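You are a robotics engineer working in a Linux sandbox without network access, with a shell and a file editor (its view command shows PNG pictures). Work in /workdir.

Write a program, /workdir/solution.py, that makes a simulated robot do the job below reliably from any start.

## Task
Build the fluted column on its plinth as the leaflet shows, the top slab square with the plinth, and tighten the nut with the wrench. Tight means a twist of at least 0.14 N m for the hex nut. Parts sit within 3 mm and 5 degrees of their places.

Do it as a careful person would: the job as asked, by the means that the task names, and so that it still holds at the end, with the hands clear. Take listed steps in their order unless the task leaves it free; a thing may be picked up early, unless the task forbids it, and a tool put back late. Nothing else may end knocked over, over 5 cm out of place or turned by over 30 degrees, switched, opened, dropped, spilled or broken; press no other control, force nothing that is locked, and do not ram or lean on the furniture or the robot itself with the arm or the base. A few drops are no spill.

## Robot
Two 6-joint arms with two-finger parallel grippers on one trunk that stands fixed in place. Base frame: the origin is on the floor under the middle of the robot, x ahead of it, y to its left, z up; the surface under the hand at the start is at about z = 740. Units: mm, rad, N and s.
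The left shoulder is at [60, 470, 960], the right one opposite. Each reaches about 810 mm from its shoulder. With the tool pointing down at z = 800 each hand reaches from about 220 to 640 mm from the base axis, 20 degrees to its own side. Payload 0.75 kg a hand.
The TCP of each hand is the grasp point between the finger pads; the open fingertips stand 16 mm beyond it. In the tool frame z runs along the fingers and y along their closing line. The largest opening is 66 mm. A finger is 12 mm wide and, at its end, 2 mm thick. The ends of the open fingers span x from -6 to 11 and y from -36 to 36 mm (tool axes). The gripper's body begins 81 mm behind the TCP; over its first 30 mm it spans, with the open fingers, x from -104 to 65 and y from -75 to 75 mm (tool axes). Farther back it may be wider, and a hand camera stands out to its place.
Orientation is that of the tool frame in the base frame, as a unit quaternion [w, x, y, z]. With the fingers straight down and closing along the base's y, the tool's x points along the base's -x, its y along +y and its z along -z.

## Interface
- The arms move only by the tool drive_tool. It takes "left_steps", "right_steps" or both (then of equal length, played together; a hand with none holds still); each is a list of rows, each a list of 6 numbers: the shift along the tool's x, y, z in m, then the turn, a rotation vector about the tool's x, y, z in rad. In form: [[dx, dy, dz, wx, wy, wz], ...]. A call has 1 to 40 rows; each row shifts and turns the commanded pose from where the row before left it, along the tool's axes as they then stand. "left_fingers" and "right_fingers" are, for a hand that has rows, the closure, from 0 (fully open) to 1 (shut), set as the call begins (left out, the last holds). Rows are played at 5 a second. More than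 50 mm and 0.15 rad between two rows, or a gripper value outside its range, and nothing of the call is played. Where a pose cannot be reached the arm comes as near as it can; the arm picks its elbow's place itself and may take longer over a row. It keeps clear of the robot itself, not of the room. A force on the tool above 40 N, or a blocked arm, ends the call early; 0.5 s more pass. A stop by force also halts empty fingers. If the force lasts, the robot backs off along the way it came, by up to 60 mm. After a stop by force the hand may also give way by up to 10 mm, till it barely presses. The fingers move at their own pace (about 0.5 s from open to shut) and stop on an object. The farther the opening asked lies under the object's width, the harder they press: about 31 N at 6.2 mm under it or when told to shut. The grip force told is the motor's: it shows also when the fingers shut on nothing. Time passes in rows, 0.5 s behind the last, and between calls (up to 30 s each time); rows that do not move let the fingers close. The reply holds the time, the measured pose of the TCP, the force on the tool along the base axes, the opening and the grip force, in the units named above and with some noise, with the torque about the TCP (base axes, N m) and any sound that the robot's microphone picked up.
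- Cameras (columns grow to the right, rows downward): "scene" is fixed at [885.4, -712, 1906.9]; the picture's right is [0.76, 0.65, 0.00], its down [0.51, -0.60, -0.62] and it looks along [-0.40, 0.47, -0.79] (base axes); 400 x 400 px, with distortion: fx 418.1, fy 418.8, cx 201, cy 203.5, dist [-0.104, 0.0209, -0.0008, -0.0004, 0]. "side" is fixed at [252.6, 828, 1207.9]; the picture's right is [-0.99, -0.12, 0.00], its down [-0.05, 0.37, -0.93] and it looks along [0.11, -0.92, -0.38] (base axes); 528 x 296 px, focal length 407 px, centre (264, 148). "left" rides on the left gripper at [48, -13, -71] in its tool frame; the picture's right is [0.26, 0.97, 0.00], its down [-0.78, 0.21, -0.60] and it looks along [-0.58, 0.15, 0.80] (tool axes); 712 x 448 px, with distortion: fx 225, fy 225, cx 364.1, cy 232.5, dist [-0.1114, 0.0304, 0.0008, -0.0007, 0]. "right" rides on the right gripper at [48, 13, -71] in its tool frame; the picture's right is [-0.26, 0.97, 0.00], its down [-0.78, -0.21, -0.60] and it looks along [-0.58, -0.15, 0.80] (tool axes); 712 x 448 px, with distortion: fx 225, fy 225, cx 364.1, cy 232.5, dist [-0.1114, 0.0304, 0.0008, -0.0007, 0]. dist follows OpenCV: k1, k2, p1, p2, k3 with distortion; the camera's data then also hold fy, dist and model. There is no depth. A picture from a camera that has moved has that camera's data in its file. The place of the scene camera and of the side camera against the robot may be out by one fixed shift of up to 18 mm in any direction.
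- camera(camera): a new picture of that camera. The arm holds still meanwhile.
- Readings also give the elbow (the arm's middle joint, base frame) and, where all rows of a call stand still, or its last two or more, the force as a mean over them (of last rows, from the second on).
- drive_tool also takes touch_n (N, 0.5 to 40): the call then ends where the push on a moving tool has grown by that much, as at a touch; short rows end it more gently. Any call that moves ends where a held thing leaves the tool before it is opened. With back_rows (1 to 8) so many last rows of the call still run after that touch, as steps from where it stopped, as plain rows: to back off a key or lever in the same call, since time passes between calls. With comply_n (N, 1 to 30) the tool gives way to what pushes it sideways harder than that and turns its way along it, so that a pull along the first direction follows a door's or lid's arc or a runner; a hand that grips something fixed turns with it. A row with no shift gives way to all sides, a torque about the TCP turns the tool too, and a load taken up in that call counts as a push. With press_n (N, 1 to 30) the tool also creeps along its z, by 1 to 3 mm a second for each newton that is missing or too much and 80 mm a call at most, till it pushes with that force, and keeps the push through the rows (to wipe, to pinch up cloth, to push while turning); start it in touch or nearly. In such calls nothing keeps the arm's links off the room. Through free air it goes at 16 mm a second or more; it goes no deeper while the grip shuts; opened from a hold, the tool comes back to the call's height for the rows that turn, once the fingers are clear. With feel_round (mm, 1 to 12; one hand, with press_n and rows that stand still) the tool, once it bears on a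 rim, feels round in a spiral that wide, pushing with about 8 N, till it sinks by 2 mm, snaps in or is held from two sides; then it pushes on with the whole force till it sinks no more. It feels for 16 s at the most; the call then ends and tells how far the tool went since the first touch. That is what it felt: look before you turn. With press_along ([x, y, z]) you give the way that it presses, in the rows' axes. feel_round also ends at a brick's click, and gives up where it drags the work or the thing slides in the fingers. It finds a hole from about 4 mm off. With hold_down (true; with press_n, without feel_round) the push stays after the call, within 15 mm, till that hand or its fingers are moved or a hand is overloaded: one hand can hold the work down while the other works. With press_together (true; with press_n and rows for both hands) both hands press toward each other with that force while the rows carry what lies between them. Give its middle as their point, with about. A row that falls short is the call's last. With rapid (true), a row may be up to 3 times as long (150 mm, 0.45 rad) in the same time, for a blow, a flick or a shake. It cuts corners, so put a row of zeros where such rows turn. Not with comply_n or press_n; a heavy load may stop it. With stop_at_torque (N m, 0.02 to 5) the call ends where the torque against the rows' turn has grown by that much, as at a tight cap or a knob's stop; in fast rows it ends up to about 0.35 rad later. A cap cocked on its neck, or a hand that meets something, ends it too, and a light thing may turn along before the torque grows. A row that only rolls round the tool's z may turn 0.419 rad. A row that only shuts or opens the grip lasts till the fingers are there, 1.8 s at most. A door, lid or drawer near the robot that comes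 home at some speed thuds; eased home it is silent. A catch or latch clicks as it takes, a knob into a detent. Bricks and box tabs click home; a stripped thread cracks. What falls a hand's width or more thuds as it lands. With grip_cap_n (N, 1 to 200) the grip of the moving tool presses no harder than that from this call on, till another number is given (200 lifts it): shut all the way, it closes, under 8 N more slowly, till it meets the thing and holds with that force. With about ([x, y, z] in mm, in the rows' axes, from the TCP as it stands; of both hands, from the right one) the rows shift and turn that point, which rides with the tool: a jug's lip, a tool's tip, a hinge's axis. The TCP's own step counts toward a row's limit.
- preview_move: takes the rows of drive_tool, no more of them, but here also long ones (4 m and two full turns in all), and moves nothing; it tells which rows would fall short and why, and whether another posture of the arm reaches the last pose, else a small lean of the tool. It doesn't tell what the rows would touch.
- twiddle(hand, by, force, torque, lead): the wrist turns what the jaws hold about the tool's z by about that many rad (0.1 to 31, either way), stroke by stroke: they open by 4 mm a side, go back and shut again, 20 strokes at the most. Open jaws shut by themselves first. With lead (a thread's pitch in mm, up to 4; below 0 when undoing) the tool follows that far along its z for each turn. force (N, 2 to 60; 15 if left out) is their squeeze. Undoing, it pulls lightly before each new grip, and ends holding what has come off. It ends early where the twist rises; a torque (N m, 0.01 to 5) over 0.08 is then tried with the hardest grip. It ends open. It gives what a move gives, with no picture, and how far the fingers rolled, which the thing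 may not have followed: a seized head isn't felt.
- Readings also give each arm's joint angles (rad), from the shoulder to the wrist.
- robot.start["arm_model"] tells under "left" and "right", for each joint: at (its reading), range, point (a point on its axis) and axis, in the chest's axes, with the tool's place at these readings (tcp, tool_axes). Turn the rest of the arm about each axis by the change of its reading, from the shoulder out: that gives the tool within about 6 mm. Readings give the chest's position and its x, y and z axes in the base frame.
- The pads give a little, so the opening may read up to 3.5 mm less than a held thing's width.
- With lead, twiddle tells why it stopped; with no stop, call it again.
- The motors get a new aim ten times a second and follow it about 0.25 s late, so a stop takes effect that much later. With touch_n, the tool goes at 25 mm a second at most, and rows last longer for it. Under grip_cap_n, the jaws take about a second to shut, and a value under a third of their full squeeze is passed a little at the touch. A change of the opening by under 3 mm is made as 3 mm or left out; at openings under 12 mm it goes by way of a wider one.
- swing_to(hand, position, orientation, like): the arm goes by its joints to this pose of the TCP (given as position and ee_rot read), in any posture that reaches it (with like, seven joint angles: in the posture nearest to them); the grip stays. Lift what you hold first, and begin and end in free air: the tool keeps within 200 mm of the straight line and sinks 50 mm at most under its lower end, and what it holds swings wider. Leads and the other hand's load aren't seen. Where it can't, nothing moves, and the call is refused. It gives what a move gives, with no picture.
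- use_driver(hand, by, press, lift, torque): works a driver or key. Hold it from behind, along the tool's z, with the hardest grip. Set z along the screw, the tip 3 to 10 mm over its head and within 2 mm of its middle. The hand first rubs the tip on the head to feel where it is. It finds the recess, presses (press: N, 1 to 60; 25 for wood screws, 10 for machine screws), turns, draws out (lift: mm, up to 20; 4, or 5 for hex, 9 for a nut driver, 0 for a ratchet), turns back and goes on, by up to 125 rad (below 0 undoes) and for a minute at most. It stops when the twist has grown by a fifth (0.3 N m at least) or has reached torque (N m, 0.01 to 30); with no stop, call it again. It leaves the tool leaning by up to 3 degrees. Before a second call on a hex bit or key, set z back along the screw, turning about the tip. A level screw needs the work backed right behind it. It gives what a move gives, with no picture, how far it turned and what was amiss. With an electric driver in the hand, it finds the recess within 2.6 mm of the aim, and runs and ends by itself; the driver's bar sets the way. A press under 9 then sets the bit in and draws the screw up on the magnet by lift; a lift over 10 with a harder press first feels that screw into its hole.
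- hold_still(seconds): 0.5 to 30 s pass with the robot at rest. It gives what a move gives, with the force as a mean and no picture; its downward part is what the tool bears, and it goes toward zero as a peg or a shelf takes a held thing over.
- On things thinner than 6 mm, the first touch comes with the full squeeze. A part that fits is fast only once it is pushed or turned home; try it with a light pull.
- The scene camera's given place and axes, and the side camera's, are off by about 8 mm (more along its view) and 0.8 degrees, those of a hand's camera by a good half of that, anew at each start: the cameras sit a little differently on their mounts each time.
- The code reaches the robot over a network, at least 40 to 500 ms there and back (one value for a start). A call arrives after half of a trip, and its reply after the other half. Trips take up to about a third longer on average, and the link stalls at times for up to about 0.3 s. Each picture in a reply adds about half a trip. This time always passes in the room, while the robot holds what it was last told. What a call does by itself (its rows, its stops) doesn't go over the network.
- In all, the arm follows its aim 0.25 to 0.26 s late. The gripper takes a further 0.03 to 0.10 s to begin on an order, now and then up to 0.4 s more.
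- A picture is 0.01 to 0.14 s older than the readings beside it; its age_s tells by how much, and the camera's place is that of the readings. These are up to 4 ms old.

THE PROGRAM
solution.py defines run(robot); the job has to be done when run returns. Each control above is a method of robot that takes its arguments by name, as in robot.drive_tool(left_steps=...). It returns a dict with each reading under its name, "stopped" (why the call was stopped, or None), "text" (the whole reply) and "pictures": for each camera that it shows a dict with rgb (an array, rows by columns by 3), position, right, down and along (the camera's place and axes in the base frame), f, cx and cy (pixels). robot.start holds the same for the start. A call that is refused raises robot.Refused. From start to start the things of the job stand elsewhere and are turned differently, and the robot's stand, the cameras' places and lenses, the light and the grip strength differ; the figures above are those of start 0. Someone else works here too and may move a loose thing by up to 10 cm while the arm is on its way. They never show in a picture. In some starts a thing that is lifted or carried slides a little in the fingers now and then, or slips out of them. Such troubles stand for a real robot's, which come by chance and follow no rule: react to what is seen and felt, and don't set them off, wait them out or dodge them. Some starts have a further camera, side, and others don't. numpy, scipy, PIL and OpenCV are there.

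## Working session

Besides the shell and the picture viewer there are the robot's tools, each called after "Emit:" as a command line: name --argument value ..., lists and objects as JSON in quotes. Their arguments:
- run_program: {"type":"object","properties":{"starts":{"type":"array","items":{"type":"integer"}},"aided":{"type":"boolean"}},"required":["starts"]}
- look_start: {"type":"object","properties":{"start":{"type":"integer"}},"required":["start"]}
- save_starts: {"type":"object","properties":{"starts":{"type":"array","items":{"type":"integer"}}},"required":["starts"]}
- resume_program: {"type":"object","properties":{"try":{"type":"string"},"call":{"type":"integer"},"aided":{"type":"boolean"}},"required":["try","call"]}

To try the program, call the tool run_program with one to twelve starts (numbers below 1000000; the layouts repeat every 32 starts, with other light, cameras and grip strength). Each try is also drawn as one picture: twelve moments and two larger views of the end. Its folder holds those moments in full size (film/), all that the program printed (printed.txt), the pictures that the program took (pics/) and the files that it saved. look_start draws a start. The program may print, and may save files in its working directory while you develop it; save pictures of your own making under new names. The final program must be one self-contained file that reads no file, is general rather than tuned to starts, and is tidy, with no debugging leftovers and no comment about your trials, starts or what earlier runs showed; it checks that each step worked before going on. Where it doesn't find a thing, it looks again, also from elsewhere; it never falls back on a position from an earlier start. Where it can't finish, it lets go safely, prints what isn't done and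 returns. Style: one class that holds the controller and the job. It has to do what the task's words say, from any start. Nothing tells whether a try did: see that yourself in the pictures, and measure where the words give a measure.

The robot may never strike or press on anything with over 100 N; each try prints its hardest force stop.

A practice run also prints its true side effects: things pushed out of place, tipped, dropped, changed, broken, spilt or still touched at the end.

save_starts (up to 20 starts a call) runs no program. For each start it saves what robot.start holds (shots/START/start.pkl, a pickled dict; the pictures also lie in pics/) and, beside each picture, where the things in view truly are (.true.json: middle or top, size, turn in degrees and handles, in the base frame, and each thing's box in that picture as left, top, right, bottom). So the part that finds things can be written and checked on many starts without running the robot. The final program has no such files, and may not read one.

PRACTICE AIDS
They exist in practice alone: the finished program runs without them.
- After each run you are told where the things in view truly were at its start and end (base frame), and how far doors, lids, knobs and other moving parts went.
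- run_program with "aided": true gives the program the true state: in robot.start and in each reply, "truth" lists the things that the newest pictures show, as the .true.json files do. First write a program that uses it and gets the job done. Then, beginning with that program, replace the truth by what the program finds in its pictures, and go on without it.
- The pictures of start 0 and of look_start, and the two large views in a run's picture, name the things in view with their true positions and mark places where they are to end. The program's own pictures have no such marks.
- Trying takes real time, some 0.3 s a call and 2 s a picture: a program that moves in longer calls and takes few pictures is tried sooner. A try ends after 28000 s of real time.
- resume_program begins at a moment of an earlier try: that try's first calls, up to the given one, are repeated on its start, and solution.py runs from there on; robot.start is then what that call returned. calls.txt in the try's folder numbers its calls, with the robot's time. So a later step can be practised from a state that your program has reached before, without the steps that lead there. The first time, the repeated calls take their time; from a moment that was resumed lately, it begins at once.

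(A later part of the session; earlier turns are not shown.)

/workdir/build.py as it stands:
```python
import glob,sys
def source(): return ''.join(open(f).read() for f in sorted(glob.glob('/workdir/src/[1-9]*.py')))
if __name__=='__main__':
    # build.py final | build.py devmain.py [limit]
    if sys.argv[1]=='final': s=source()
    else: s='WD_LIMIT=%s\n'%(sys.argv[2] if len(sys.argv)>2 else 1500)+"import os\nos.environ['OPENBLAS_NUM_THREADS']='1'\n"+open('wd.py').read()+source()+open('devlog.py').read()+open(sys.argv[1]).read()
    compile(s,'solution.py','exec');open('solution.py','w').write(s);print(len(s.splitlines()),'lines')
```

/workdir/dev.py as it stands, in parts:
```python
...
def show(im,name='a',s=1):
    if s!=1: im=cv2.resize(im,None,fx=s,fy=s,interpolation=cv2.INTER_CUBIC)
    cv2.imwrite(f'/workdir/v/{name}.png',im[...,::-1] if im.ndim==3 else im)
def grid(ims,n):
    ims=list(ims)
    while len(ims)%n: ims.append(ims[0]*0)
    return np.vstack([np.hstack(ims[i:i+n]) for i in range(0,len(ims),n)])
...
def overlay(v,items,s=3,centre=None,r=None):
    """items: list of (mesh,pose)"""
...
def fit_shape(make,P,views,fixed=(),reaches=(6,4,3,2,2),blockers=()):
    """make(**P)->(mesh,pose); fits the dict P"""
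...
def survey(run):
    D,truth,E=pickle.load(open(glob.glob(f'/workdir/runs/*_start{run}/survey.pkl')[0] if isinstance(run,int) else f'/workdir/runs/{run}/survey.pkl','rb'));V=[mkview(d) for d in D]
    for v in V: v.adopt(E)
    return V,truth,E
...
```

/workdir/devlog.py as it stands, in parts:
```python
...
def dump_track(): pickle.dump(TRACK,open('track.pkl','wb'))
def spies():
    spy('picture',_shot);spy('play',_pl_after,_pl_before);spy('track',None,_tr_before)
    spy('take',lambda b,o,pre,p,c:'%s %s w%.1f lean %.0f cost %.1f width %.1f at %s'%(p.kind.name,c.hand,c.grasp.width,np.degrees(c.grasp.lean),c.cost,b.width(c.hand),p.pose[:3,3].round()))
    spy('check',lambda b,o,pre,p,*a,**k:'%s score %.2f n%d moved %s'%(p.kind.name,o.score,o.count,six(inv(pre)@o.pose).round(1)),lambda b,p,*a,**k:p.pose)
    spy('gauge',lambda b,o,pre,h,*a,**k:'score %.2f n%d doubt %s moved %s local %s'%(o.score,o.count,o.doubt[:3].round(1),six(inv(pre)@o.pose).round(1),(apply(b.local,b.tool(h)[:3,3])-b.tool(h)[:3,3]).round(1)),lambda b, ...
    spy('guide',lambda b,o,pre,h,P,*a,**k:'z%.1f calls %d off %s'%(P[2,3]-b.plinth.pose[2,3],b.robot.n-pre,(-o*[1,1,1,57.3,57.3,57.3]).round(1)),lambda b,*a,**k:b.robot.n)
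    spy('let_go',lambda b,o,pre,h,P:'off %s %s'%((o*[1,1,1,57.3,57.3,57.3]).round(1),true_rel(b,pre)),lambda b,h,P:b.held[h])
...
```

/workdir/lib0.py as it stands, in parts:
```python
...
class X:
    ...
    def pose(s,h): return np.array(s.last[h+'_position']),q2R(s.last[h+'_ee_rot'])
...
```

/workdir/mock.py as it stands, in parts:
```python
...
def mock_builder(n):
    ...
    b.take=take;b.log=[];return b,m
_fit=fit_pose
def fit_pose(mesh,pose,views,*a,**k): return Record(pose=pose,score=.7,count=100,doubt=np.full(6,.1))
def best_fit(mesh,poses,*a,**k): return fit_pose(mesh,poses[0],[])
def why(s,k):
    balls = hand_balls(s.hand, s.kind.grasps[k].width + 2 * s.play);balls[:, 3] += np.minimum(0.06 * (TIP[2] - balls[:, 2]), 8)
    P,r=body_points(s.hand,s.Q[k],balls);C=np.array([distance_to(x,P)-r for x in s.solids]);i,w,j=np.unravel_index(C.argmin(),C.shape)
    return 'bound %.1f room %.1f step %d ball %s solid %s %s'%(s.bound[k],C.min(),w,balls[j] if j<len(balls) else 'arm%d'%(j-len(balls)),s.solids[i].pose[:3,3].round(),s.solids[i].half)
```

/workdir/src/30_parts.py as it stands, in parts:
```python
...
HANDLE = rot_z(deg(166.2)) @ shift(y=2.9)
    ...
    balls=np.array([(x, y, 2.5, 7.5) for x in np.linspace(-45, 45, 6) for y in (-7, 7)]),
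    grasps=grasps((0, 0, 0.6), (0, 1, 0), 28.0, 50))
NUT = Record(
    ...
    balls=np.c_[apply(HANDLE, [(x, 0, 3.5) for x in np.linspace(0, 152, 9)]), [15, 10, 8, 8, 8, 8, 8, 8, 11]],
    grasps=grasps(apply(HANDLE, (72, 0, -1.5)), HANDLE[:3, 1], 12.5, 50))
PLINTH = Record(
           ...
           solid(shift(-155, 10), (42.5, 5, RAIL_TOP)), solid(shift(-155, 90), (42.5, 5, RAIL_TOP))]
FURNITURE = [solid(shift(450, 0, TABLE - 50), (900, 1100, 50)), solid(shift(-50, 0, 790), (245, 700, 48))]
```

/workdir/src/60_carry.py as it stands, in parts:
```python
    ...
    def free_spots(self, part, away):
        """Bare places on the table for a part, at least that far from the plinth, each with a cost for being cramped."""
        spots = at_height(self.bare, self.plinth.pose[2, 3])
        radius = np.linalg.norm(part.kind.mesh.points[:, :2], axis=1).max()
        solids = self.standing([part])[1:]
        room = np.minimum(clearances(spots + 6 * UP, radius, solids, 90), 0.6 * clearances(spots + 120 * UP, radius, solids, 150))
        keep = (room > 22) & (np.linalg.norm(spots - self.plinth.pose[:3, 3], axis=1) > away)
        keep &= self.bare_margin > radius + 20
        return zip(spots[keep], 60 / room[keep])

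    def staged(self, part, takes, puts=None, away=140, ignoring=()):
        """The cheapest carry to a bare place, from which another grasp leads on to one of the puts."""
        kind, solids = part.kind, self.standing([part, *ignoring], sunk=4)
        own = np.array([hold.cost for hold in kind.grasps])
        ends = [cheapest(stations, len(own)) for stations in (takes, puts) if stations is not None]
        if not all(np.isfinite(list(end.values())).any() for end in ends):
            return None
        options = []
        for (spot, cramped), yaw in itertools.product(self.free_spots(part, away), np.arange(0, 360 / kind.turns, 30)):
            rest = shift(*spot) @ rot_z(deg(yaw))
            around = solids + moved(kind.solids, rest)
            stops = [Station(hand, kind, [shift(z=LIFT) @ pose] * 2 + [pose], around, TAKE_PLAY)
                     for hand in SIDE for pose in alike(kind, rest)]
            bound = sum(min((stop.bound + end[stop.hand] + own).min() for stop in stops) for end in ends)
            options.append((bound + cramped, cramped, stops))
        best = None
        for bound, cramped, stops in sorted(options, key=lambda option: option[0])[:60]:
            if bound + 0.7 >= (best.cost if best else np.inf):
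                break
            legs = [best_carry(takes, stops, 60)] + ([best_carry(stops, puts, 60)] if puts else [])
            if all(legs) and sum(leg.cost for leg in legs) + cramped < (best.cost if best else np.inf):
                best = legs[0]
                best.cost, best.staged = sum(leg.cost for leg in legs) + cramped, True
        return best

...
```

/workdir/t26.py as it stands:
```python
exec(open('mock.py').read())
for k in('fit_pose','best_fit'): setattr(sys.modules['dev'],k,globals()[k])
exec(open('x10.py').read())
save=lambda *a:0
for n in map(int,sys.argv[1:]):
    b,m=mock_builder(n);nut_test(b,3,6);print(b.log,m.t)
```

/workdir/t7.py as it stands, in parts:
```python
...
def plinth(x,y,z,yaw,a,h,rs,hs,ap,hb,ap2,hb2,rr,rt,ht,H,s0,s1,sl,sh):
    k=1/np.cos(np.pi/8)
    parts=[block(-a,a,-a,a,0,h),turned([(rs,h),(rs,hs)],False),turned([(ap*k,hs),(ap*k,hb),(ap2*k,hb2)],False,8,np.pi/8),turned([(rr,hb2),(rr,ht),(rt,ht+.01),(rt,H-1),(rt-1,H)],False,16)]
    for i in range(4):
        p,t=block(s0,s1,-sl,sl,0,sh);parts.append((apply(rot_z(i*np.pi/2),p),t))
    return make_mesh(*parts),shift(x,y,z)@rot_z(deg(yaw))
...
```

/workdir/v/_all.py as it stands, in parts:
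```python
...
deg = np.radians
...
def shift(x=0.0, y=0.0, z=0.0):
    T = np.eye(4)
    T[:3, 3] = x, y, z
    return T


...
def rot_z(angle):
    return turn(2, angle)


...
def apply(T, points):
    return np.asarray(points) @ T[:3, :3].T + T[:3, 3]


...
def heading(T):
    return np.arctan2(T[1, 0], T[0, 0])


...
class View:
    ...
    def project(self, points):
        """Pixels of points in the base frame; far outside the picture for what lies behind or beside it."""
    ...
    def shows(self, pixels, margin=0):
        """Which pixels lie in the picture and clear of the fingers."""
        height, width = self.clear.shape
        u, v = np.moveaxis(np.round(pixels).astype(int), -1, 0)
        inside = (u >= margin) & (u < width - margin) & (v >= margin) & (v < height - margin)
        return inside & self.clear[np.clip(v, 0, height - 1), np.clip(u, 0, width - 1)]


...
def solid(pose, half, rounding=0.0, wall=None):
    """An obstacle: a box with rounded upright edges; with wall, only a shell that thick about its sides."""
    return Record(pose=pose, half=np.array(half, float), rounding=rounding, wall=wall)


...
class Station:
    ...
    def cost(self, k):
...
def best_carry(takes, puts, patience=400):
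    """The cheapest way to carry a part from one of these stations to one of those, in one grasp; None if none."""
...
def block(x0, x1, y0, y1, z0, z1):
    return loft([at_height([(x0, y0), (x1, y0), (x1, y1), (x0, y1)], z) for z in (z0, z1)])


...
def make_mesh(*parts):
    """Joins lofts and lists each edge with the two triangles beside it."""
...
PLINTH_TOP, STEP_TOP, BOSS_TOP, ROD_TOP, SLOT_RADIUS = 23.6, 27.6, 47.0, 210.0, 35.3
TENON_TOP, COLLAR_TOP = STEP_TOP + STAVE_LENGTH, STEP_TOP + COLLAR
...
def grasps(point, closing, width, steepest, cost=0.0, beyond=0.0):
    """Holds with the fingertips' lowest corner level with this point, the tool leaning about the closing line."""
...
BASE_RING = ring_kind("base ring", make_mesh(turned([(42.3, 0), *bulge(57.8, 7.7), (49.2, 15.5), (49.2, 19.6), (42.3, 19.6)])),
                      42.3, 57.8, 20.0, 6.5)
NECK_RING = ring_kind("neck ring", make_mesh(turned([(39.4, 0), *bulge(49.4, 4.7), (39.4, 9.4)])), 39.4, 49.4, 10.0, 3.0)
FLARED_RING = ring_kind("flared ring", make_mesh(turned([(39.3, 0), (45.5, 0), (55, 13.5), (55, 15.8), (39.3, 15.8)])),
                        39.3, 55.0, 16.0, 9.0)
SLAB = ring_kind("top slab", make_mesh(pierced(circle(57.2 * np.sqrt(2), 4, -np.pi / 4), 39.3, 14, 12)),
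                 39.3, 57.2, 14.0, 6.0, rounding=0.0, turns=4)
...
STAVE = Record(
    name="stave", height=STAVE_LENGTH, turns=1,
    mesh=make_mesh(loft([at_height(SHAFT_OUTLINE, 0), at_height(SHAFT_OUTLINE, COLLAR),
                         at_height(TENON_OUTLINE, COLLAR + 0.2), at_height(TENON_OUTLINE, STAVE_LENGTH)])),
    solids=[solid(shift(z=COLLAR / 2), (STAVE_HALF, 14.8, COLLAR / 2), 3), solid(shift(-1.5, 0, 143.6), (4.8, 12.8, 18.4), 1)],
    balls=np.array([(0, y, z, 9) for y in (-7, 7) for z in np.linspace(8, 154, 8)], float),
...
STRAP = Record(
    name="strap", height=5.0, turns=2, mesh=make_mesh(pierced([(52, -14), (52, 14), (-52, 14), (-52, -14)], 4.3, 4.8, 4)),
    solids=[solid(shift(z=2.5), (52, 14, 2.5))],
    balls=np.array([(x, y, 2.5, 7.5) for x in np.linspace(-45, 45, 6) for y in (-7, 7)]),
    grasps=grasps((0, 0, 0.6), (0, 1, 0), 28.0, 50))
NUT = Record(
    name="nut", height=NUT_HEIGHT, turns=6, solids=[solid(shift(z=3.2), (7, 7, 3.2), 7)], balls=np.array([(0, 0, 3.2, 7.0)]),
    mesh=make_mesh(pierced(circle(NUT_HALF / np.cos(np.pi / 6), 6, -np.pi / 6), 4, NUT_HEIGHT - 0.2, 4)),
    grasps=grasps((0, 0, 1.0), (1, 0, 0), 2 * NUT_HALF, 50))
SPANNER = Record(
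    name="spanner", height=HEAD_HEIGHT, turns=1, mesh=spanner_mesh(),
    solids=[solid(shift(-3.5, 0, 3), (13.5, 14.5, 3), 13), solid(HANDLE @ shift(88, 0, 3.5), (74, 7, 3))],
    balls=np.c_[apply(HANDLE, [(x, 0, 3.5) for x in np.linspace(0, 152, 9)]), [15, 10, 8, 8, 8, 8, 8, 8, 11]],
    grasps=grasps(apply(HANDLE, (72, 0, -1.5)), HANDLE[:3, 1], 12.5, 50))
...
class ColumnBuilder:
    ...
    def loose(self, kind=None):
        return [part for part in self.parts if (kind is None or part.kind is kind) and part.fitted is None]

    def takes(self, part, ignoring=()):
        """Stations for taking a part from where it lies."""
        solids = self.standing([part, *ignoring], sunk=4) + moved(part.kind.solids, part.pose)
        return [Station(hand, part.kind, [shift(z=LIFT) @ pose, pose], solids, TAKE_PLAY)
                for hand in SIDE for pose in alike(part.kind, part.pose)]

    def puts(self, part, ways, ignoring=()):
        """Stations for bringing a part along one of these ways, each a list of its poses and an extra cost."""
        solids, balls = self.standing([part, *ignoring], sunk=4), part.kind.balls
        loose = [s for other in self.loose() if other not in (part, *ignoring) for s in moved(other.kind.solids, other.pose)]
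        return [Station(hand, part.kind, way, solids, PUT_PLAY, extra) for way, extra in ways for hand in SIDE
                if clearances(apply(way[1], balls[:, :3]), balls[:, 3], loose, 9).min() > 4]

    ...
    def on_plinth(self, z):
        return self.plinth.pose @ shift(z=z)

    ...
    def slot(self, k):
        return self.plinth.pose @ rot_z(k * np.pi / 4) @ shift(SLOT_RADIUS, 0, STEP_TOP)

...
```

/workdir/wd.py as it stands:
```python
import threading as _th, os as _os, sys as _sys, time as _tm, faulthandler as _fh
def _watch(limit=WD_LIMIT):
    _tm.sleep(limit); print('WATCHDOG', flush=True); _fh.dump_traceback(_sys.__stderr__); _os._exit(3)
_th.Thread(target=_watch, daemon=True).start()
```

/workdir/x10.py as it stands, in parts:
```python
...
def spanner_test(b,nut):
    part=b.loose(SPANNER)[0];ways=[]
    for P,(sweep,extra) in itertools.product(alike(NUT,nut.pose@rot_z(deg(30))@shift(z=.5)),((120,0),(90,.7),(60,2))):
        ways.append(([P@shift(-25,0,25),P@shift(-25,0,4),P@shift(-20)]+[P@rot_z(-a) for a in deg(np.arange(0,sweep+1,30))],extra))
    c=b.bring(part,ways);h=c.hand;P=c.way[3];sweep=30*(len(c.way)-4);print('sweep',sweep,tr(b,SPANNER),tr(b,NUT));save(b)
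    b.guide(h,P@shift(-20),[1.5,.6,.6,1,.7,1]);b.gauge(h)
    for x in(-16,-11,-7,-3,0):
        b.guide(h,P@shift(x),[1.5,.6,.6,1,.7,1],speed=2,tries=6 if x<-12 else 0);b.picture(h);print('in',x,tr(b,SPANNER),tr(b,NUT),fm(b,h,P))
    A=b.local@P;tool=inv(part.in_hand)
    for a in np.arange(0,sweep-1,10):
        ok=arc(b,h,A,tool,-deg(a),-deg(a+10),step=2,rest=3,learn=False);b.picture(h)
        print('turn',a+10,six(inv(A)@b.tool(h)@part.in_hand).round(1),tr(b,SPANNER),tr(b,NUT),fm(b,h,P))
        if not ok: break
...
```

```bash
cd /workdir; cat > t27.py <<'E'
exec(open('mock.py').read())
for k in('fit_pose','best_fit'): setattr(sys.modules['dev'],k,globals()[k])
for n in map(int,sys.argv[1:]):
    b,m=mock_builder(n)
    for k,p in enumerate([p for p in b.parts if p.kind is STAVE]): p.pose=p.fitted=b.slot(k)
    for k,z in ((BASE_RING,PLINTH_TOP),(NECK_RING,COLLAR_TOP),(FLARED_RING,COLLAR_TOP+10),(SLAB,COLLAR_TOP+26),(NUT,198)):
        p=b.loose(k)[0];p.pose=p.fitted=b.on_plinth(z)
    p=b.loose(STRAP)[0];p.pose=p.fitted=b.on_plinth(193)@rot_z(np.pi/2)
    part=b.loose(SPANNER)[0];print(n,'plinth',b.plinth.pose[:3,3],'spanner',part.pose[:3,3],np.degrees(heading(part.pose)))
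    for s in b.takes(part):
        ks=np.nonzero(np.isfinite(s.bound))[0]
        print('take',s.hand,[(int(round(np.degrees(SPANNER.grasps[k].lean))),int(k%2),round(float(s.cost(k)),1)) for k in ks if np.isfinite(s.cost(k))])
        if len(ks) and not np.isfinite([s.cost(k) for k in ks]).any(): print('   ',why(s,ks[len(ks)//2]))
    for sweep in (120,90,60,30):
        ways=[([P@shift(-25,0,25),P@shift(-25,0,4),P@shift(-20)]+[P@rot_z(-a) for a in deg(np.arange(0,sweep+1,30))],0) for P in [b.on_plinth(198.5)@rot_z(deg(a)) for a in range(0,360,15)]]
        T=b.takes(part);print(sweep,' '.join('%s%d:%.1f'%(c.hand[0],np.degrees(c.grasp.lean).round(),c.cost) if c else '-' for c in [best_carry(T,b.puts(part,[w])) for w in ways]))
E
python3 t27.py 4 0 6 
```

```text
4 plinth [565. -60. 740.] spanner [387.  -86.5 755. ] -76.19999999999999
take left [(-50, 0, 2.0), (-40, 0, 1.3), (-30, 0, 1.3), (-20, 0, 1.4), (-10, 0, 1.6), (0, 0, 3.1), (0, 1, 2.6), (10, 1, 1.6), (20, 1, 1.3), (30, 1, 1.3)]
take right [(-50, 1, 1.2), (-40, 1, 1.3), (-30, 1, 1.2), (-20, 1, 1.2), (-10, 0, 3.7), (-10, 1, 1.4), (0, 0, 1.7), (0, 1, 1.7), (10, 0, 1.3), (10, 1, 6.4), (20, 0, 1.2), (30, 0, 1.2), (40, 0, 1.3)]
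120 - - - - - - - - - - - - - - - - - - - - - - - -
90 - - - - - - - - - - - - - - - - - - - - - - - -
60 - - - - - - r-10:7.1 - - - - - - - - - - - - - - - - -
30 l-40:3.2 - - - r-10:5.5 r-10:5.2 r-10:7.1 - - - - - - - - - - - - - - l-50:4.3 l-30:5.5 l-30:3.1
0 plinth [415. -10. 740.] spanner [237.  -36.5 755. ] -76.19999999999999
take left []
    bound 0.9 room -6.6 step 1 ball [-17.5   30.   -58.    15.69] solid [-50.   0. 786.] [245. 700.  48.]
take right []
    bound 0.8 room -6.6 step 1 ball [ 19.2   30.   -58.    15.69] solid [-50.   0. 786.] [245. 700.  48.]
120 - - - - - - - - - - - - - - - - - - - - - - - -
90 - - - - - - - - - - - - - - - - - - - - - - - -
60 - - - - - - - - - - - - - - - - - - - - - - - -
30 - - - - - - - - - - - - - - - - - - - - - - - -
6 plinth [515. -10. 740.] spanner [337.  -36.5 755. ] -76.19999999999999
take left [(-50, 0, 2.0), (-40, 0, 1.4), (-30, 0, 1.4), (-20, 0, 1.2), (-20, 1, 2.6), (-10, 0, 1.2), (-10, 1, 1.5), (0, 0, 1.3), (0, 1, 1.2), (10, 0, 1.5), (10, 1, 1.1), (20, 0, 3.4), (20, 1, 1.2), (30, 1, 1.4)]
take right [(-50, 1, 1.3), (-40, 1, 1.5), (-30, 1, 1.3), (-20, 1, 1.3), (-10, 1, 1.5), (0, 0, 2.1), (0, 1, 2.3), (10, 0, 1.5), (20, 0, 1.3), (30, 0, 1.3), (40, 0, 1.5)]
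120 - - - - - - - - - - - - - - - - - - - - - - - -
90 - - - - - - - - - - - - - - - - - - - - - - - -
60 l-20:2.7 - - - - - - - - - - - - - - - - - - - - - - l-20:3.1
30 l-20:2.7 l-30:2.8 - - - - - - - - - - - - - r-50:7.2 r-50:4.3 - - - l-40:3.0 l-30:2.9 l-20:2.6 l-20:2.5
```

View /workdir/start0/pics/000_side.png

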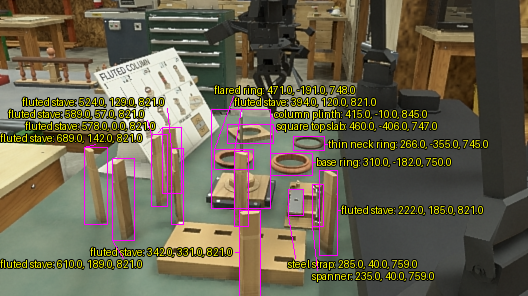

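```bash
cd /workdir; cat > t28.py <<'E'
from dev import *
V,truth,E=survey(0)
box=make_mesh(block(-295,195,-700,700,742,838))
ims=[overlay(v,[(box,np.eye(4))],1) for v in V]
sel=[i for i,v in enumerate(V) if v.shows(v.project(np.array([190,0,838.])),20)]
print(sel,[V[i].eye.round() for i in sel])
show(grid([ims[i] for i in sel[:6]],2))
E
python3 t28.py
```

```text
[1, 4, 5, 8, 11, 12, 14, 15, 18] [array([ 455.,  571., 1164.]), array([ 245.,  188., 1150.]), array([ 203.,   57., 1118.]), array([ 554.,  524., 1148.]), array([ 461., -565., 1172.]), array([ 358., -464., 1143.]), array([ 235., -180., 1150.]), array([ 197.,  -56., 1126.]), array([ 552., -527., 1156.])]
```

View /workdir/v/a.png

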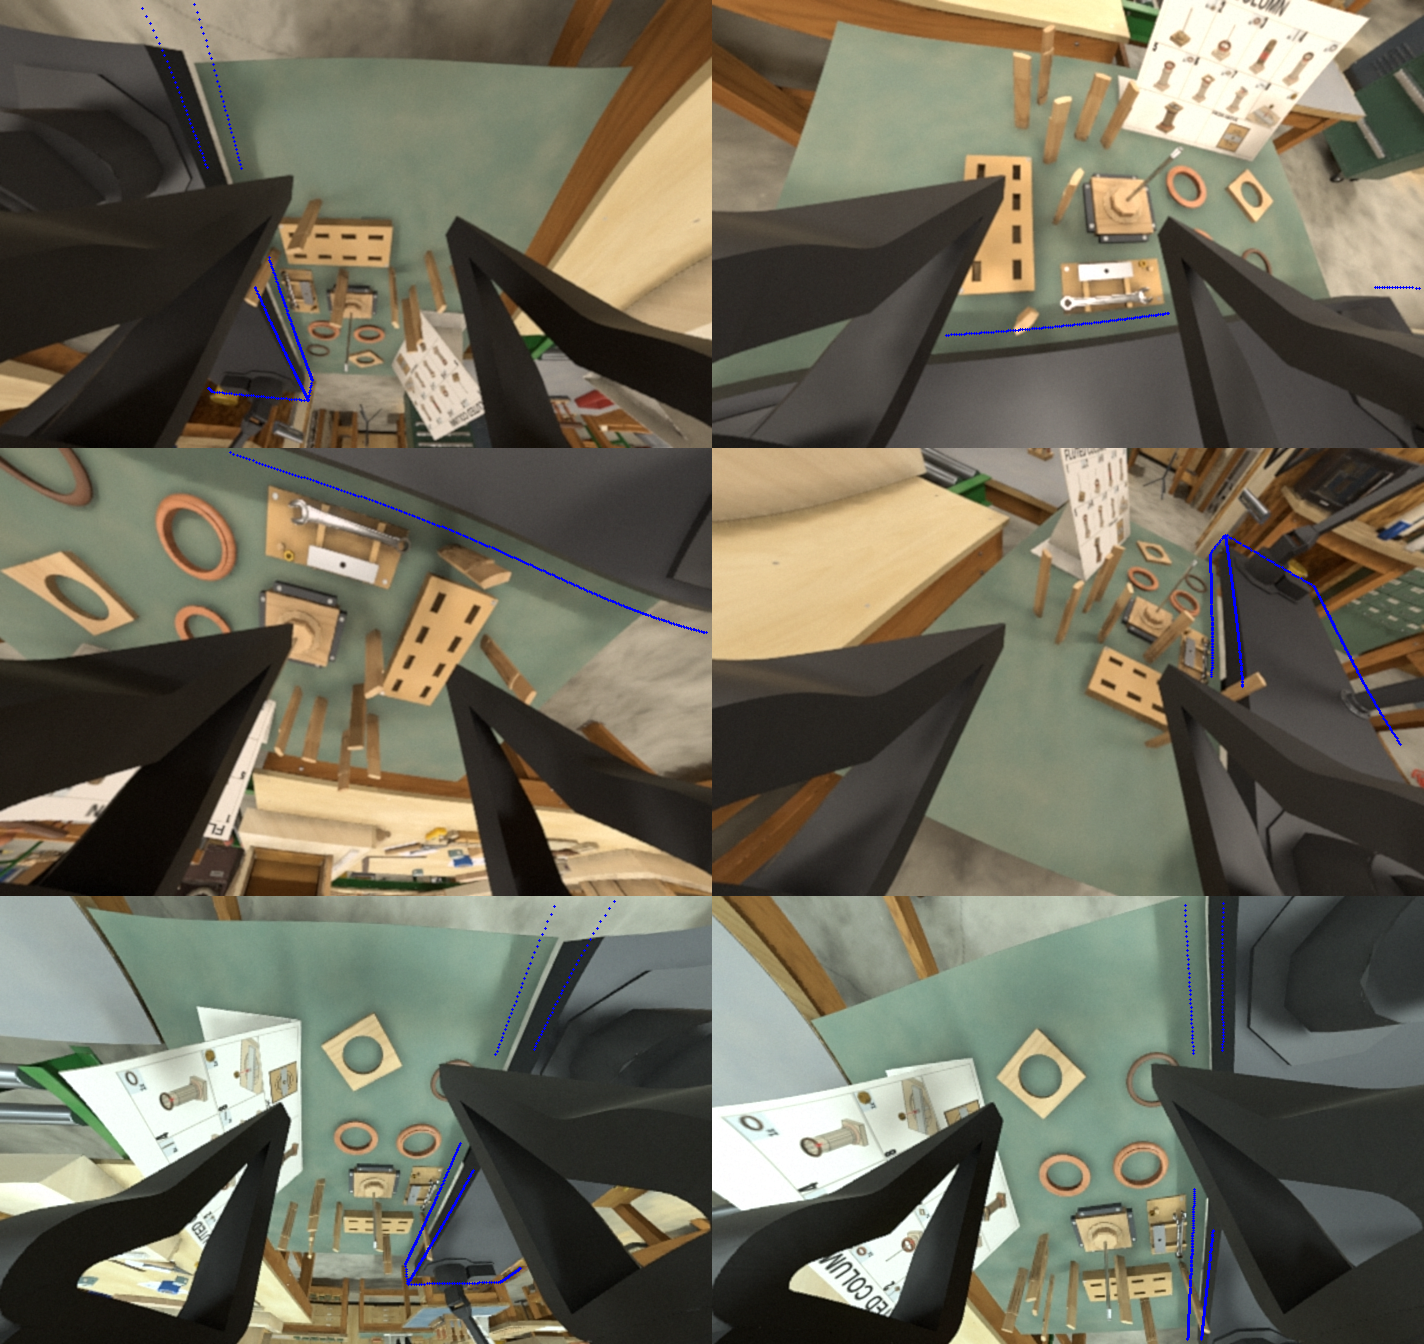

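```bash
cd /workdir; cat > t28.py <<'E'
from dev import *
for n in (0,4,45):
    V,truth,E=survey(n)
    def make(x,z0,z1,y): return make_mesh(block(-295,x,-y,y,z0,z1)),np.eye(4)
    P=fit_shape(make,dict(x=172,z0=790,z1=835,y=620),V,reaches=(14,14,10,6,4,3,2))
    if n==0:
        ims=[overlay(V[i],[make(**P)],1) for i in (1,4,5,8,11,12)];show(grid(ims,2))
E
python3 t28.py
```

```text
score 0.43 x=175.83(0.1) z0=771.80(0.2) z1=832.59(0.2) y=611.57(0.3)
score 0.49 x=171.05(0.1) z0=771.69(0.2) z1=832.67(0.1) y=615.12(0.3)
score 0.45 x=177.58(0.1) z0=771.38(0.2) z1=832.26(0.1) y=613.94(0.3)
```

View /workdir/v/a.png

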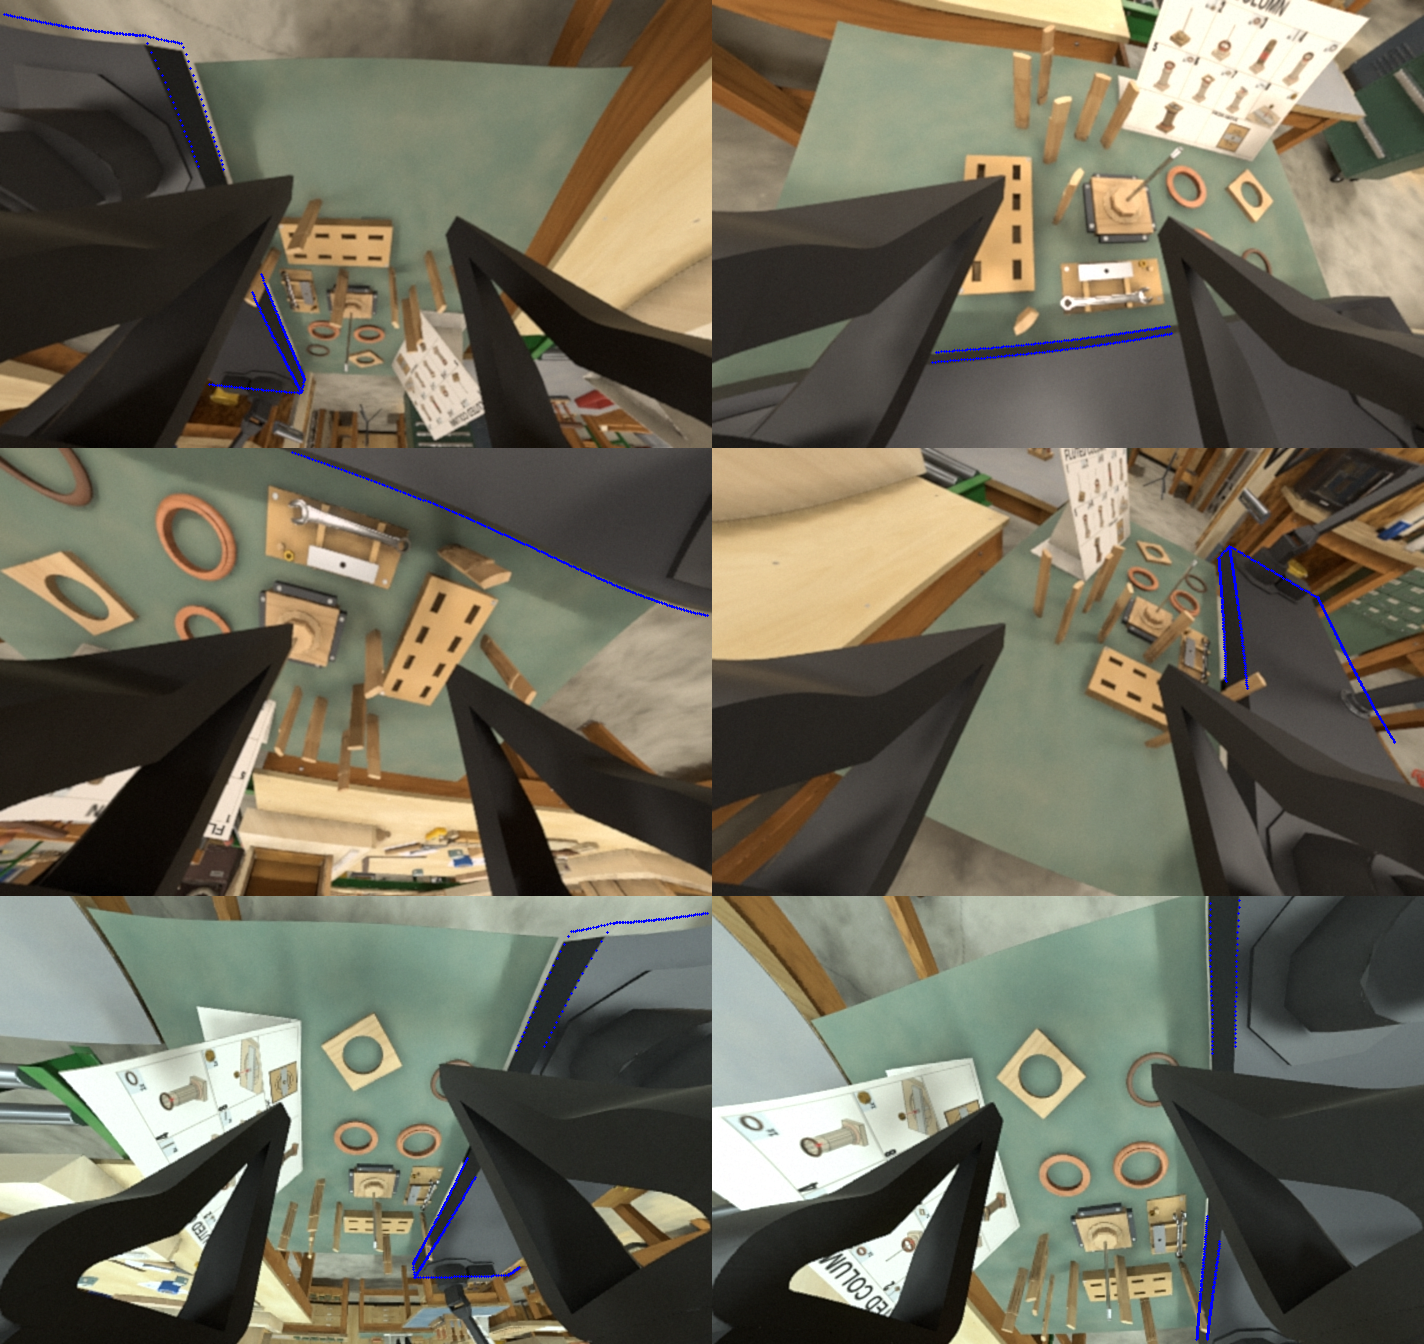

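```bash
cd /workdir; python3 - <<'E'
import re
p='src/30_parts.py';s=open(p).read()
s=s.replace("solid(shift(-50, 0, 790), (245, 700, 48))]","solid(shift(-50, 0, 802), (228, 620, 33))]")
s=s.replace("grasps=grasps(apply(HANDLE, (72, 0, -1.5)), HANDLE[:3, 1], 12.5, 50))","grasps=[hold for x, cost in ((75, 0), (95, 0.7)) for hold in grasps(apply(HANDLE, (x, 0, 0.3)), HANDLE[:3, 1], 12.5, 50, cost)])")
s=s.replace("grasps=grasps((0, 0, 0.6), (0, 1, 0), 28.0, 50))","grasps=[hold for x in (0, -14, 14) for hold in grasps((x, 0, 0.6), (0, 1, 0), 28.0, 50, abs(x) / 7)])")
open(p,'w').write(s)
E
python3 t27.py 4 0 6 | cut -c1-330;  python3 t26.py 4 6 31 2>&1 | grep -v '^down\|^turn\|^in\|^[0-9] '
```

```text
4 plinth [565. -60. 740.] spanner [387.  -86.5 755. ] -76.19999999999999
take left [(-50, 0, 1.3), (-40, 0, 1.3), (-30, 0, 1.3), (-20, 0, 1.3), (-10, 0, 1.6), (0, 0, 2.7), (0, 1, 2.4), (10, 1, 1.5), (20, 1, 1.3), (30, 1, 1.2), (40, 1, 3.4), (-50, 0, 1.2), (-40, 0, 1.3), (-30, 0, 1.2), (-20, 0, 1.3), (-10, 0, 1.4), (0, 0, 1.8), (0, 1, 1.7), (10, 1, 1.4), (20, 1, 1.2), (30, 1, 1.2), (40, 1, 3.4)]
take right [(-50, 1, 1.2), (-40, 1, 1.3), (-30, 1, 1.2), (-20, 1, 1.2), (-10, 0, 4.4), (-10, 1, 1.4), (0, 0, 1.7), (0, 1, 1.8), (10, 0, 1.4), (20, 0, 1.2), (30, 0, 1.2), (40, 0, 1.3), (50, 0, 2.9), (-50, 1, 3.6), (-40, 1, 1.3), (-30, 1, 1.2), (-20, 1, 1.3), (-10, 1, 1.5), (0, 0, 2.2), (0, 1, 2.5), (10, 0, 1.5), (20, 0, 1.3), (30
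120 - - - - - - - - - - - - - - - - - - - - - - - -
90 - - - - - - - - - - - - - - - - - - - - - - - -
60 l-30:4.1 - - - - - r-10:6.8 - - - - - - - - - - - - - - - - -
30 l-40:2.9 - - - r-10:5.8 r-10:5.6 r-10:6.8 - - - - - - - - - - - - - - l-50:3.3 l-30:3.0 l-30:2.7
0 plinth [415. -10. 740.] spanner [237.  -36.5 755. ] -76.19999999999999
take left [(-10, 0, 2.5), (-10, 1, 3.2), (0, 0, 1.4), (0, 1, 1.8), (10, 0, 4.4), (10, 1, 4.5), (-10, 0, 2.5), (-10, 1, 3.1), (0, 0, 1.4), (0, 1, 1.8), (10, 0, 4.3), (10, 1, 4.4)]
take right [(-10, 0, 3.4), (-10, 1, 2.6), (0, 0, 2.0), (0, 1, 1.7), (10, 0, 4.7), (10, 1, 5.4), (-10, 0, 5.9), (-10, 1, 2.7), (0, 0, 2.1), (0, 1, 2.0), (10, 0, 4.7)]
120 - l-10:4.9 - - - - - - r0:4.2 r0:4.8 - - - - - - - - - - - - - -
90 l0:3.1 l0:3.1 - - - - r0:4.2 r0:3.3 r0:3.2 r0:4.8 - - - - - - - - - - - - - l-10:4.9
60 l0:2.6 l0:3.1 - - r0:4.2 r0:3.3 r0:3.1 r0:3.1 r0:3.2 r0:4.8 - - - - - - - - - - - l-10:4.9 l0:3.1 l0:2.7
30 l0:2.6 l0:3.1 r0:3.8 r0:3.2 r0:3.1 r0:3.1 r0:3.1 r0:3.1 r0:2.8 r0:4.5 - - - - - - - - - l-10:4.9 l0:3.1 l0:2.7 l0:2.6 l0:2.5
6 plinth [515. -10. 740.] spanner [337.  -36.5 755. ] -76.19999999999999
take left [(-50, 0, 1.2), (-40, 0, 1.4), (-30, 0, 1.4), (-20, 0, 1.2), (-20, 1, 2.3), (-10, 0, 1.1), (-10, 1, 1.4), (0, 0, 1.3), (0, 1, 1.2), (10, 0, 1.5), (10, 1, 1.1), (20, 0, 2.8), (20, 1, 1.2), (30, 1, 1.4), (40, 1, 3.5), (-50, 0, 1.2), (-40, 0, 1.4), (-30, 0, 1.4), (-20, 0, 1.2), (-20, 1, 1.7), (-10, 0, 1.1), (-10, 1, 1.3),
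take right [(-50, 1, 1.3), (-40, 1, 1.5), (-30, 1, 1.3), (-20, 1, 1.3), (-10, 1, 1.5), (0, 0, 2.2), (0, 1, 2.5), (10, 0, 1.5), (20, 0, 1.3), (30, 0, 1.3), (40, 0, 1.5), (50, 0, 3.0), (-50, 1, 3.7), (-40, 1, 1.5), (-30, 1, 1.3), (-20, 1, 1.4), (-10, 1, 1.8), (0, 0, 5.8), (10, 0, 1.7), (20, 0, 1.4), (30, 0, 1.3), (40, 0, 1.5)]
120 - - - - - - - - - - - - - - - - - - - - - - - -
90 - l-20:3.5 - - - - - - - - - - - - - - - - - - - - - -
60 l-20:2.4 l-20:3.5 - - - - - - - - - - - - - - - - - - - - - l-20:2.8
30 l-20:2.4 l-30:2.6 - - - - r0:12.0 - - - - - - - - - r-50:5.4 - - - l-50:2.8 l-30:2.6 l-20:2.3 l-20:2.2
sweep 59.99999999999999 T[-138.  -34.    8.] y-94.0 t0
above T[-138.  -34.    8.] y-94.0 t0 F[0. 0. 0.] tz0.00 w13.0 g0.0
released [  0.    0.  208.5   0.    0.   90. ] 0.7 T[-138.  -34.    8.] y-94.0 t0
stroke right -40.0 59.99999999999999
end [  0.    0.  207.2   0.    0.  150. ] T[-138.  -34.    8.] y-94.0 t0
Traceback (most recent call last):
  File "/workdir/t26.py", line 6, in <module>
    b,m=mock_builder(n);nut_test(b,3,6);print(b.log,m.t)
                        ~~~~~~~~^^^^^^^
  File "<string>", line 62, in nut_test
  File "<string>", line 67, in spanner_test
  File "/workdir/v/_all.py", line 1356, in bring
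    self.set_aside(self.in_the_way(part, ways))
                   ~~~~~~~~~~~~~~~^^^^^^^^^^^^
  File "/workdir/v/_all.py", line 1234, in in_the_way
    raise Trouble(f"there is no way to carry the {part.kind.name}")
dev.Trouble: there is no way to carry the spanner
```

```bash
cd /workdir; python3 - <<'E'
p='src/60_carry.py';s=open(p).read()
s=s.replace("radius = np.linalg.norm(part.kind.mesh.points[:, :2], axis=1).max()","radius = np.linalg.norm((part.kind.mesh.points - part.kind.mesh.middle)[:, :2], axis=1).max()")
s=s.replace("rest = shift(*spot) @ rot_z(deg(yaw))\n","rest = shift(*spot) @ rot_z(deg(yaw)) @ shift(*-kind.mesh.middle[:2])\n")
open(p,'w').write(s)
p='x10.py';s=open(p).read()
s=s.replace("((120,0),(90,.7),(60,2))","((120,0),(90,.7),(60,2),(30,4))")
open(p,'w').write(s)
E
time python3 t26.py 4 6 31 2>&1 | grep -v '^down\|^turn\|^in\|^[0-9] '; python3 t17.py 0 13 20
```

```text
sweep 59.99999999999999 T[-138.  -34.    8.] y-94.0 t0
above T[-138.  -34.    8.] y-94.0 t0 F[0. 0. 0.] tz0.00 w13.0 g0.0
released [  0.    0.  208.5   0.    0.   90. ] 0.7 T[-138.  -34.    8.] y-94.0 t0
stroke right -40.0 59.99999999999999
end [  0.    0.  207.2   0.    0.  150. ] T[-138.  -34.    8.] y-94.0 t0
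sweep 30 T[-180.   50.   19.] y-90.0 t2 T[-138.  -34.    8.] y-94.0 t0
['r-30(6.9)', '*r+30(10.8)', 'r-20(6.0)'] 179.19999999999936
sweep 59.99999999999999 T[-127.  -18.    8.] y-80.0 t0
above T[-127.  -18.    8.] y-80.0 t0 F[0. 0. 0.] tz0.00 w13.0 g0.0
released [  0.    0.  208.5   0.    0.  -75. ] 0.7 T[-127.  -18.    8.] y-80.0 t0
stroke right -40.0 59.99999999999999
end [  0.    0.  207.2   0.    0.  -15. ] T[-127.  -18.    8.] y-80.0 t0
sweep 90 T[-180.   50.   19.] y-90.0 t2 T[-127.  -18.    8.] y-80.0 t0
['r-30(6.7)', 'l-20(4.8)'] 169.9999999999996
sweep 119.99999999999999 T[-127.  -33.    8.] y-85.0 t0
above T[-127.  -33.    8.] y-85.0 t0 F[0. 0. 0.] tz0.00 w13.0 g0.0
released [  0.    0.  208.5   0.    0.  165. ] 0.7 T[-127.  -33.    8.] y-85.0 t0
stroke left -29.999999999999996 119.99999999999999
end [  0.   0. 206.   0.   0. 105.] T[-127.  -33.    8.] y-85.0 t0
sweep 90 T[-182.   54.   19.] y-89.0 t2 T[-127.  -33.    8.] y-85.0 t0
['l-30(3.8)', 'l-10(2.6)'] 196.29999999999902
0 [415. -10.] r-30(3.5) | r-20(4.9) r-20(2.4) r-20(4.1) l-20(2.2) calls 96 t 165 cpu 2
13 [465.  40.] r-30(3.5) | r-30(5.1) r-30(2.7) r-30(4.4) l-30(4.5) calls 96 t 165 cpu 2
20 [ 465. -110.] r-30(3.5) | r-20(4.7) r-10(2.3) r-10(4.0) [there is no way to carry the strap] calls 75 t 131 cpu 2
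real	0m5.673s
user	0m5.493s
sys	0m0.093s
```

```bash
cd /workdir; python3 - <<'E'
p='devlog.py';s=open(p).read()
s=s.replace("def spies():\n","""def to_file():
    import builtins
    f=open('log.txt','w');globals()['print']=lambda *a,**k:builtins.print(*a,file=f,flush=True)
def spies():
    to_file()
""")
open(p,'w').write(s)
E
python3 build.py x10.py 2600
```

```text
1634 lines
```

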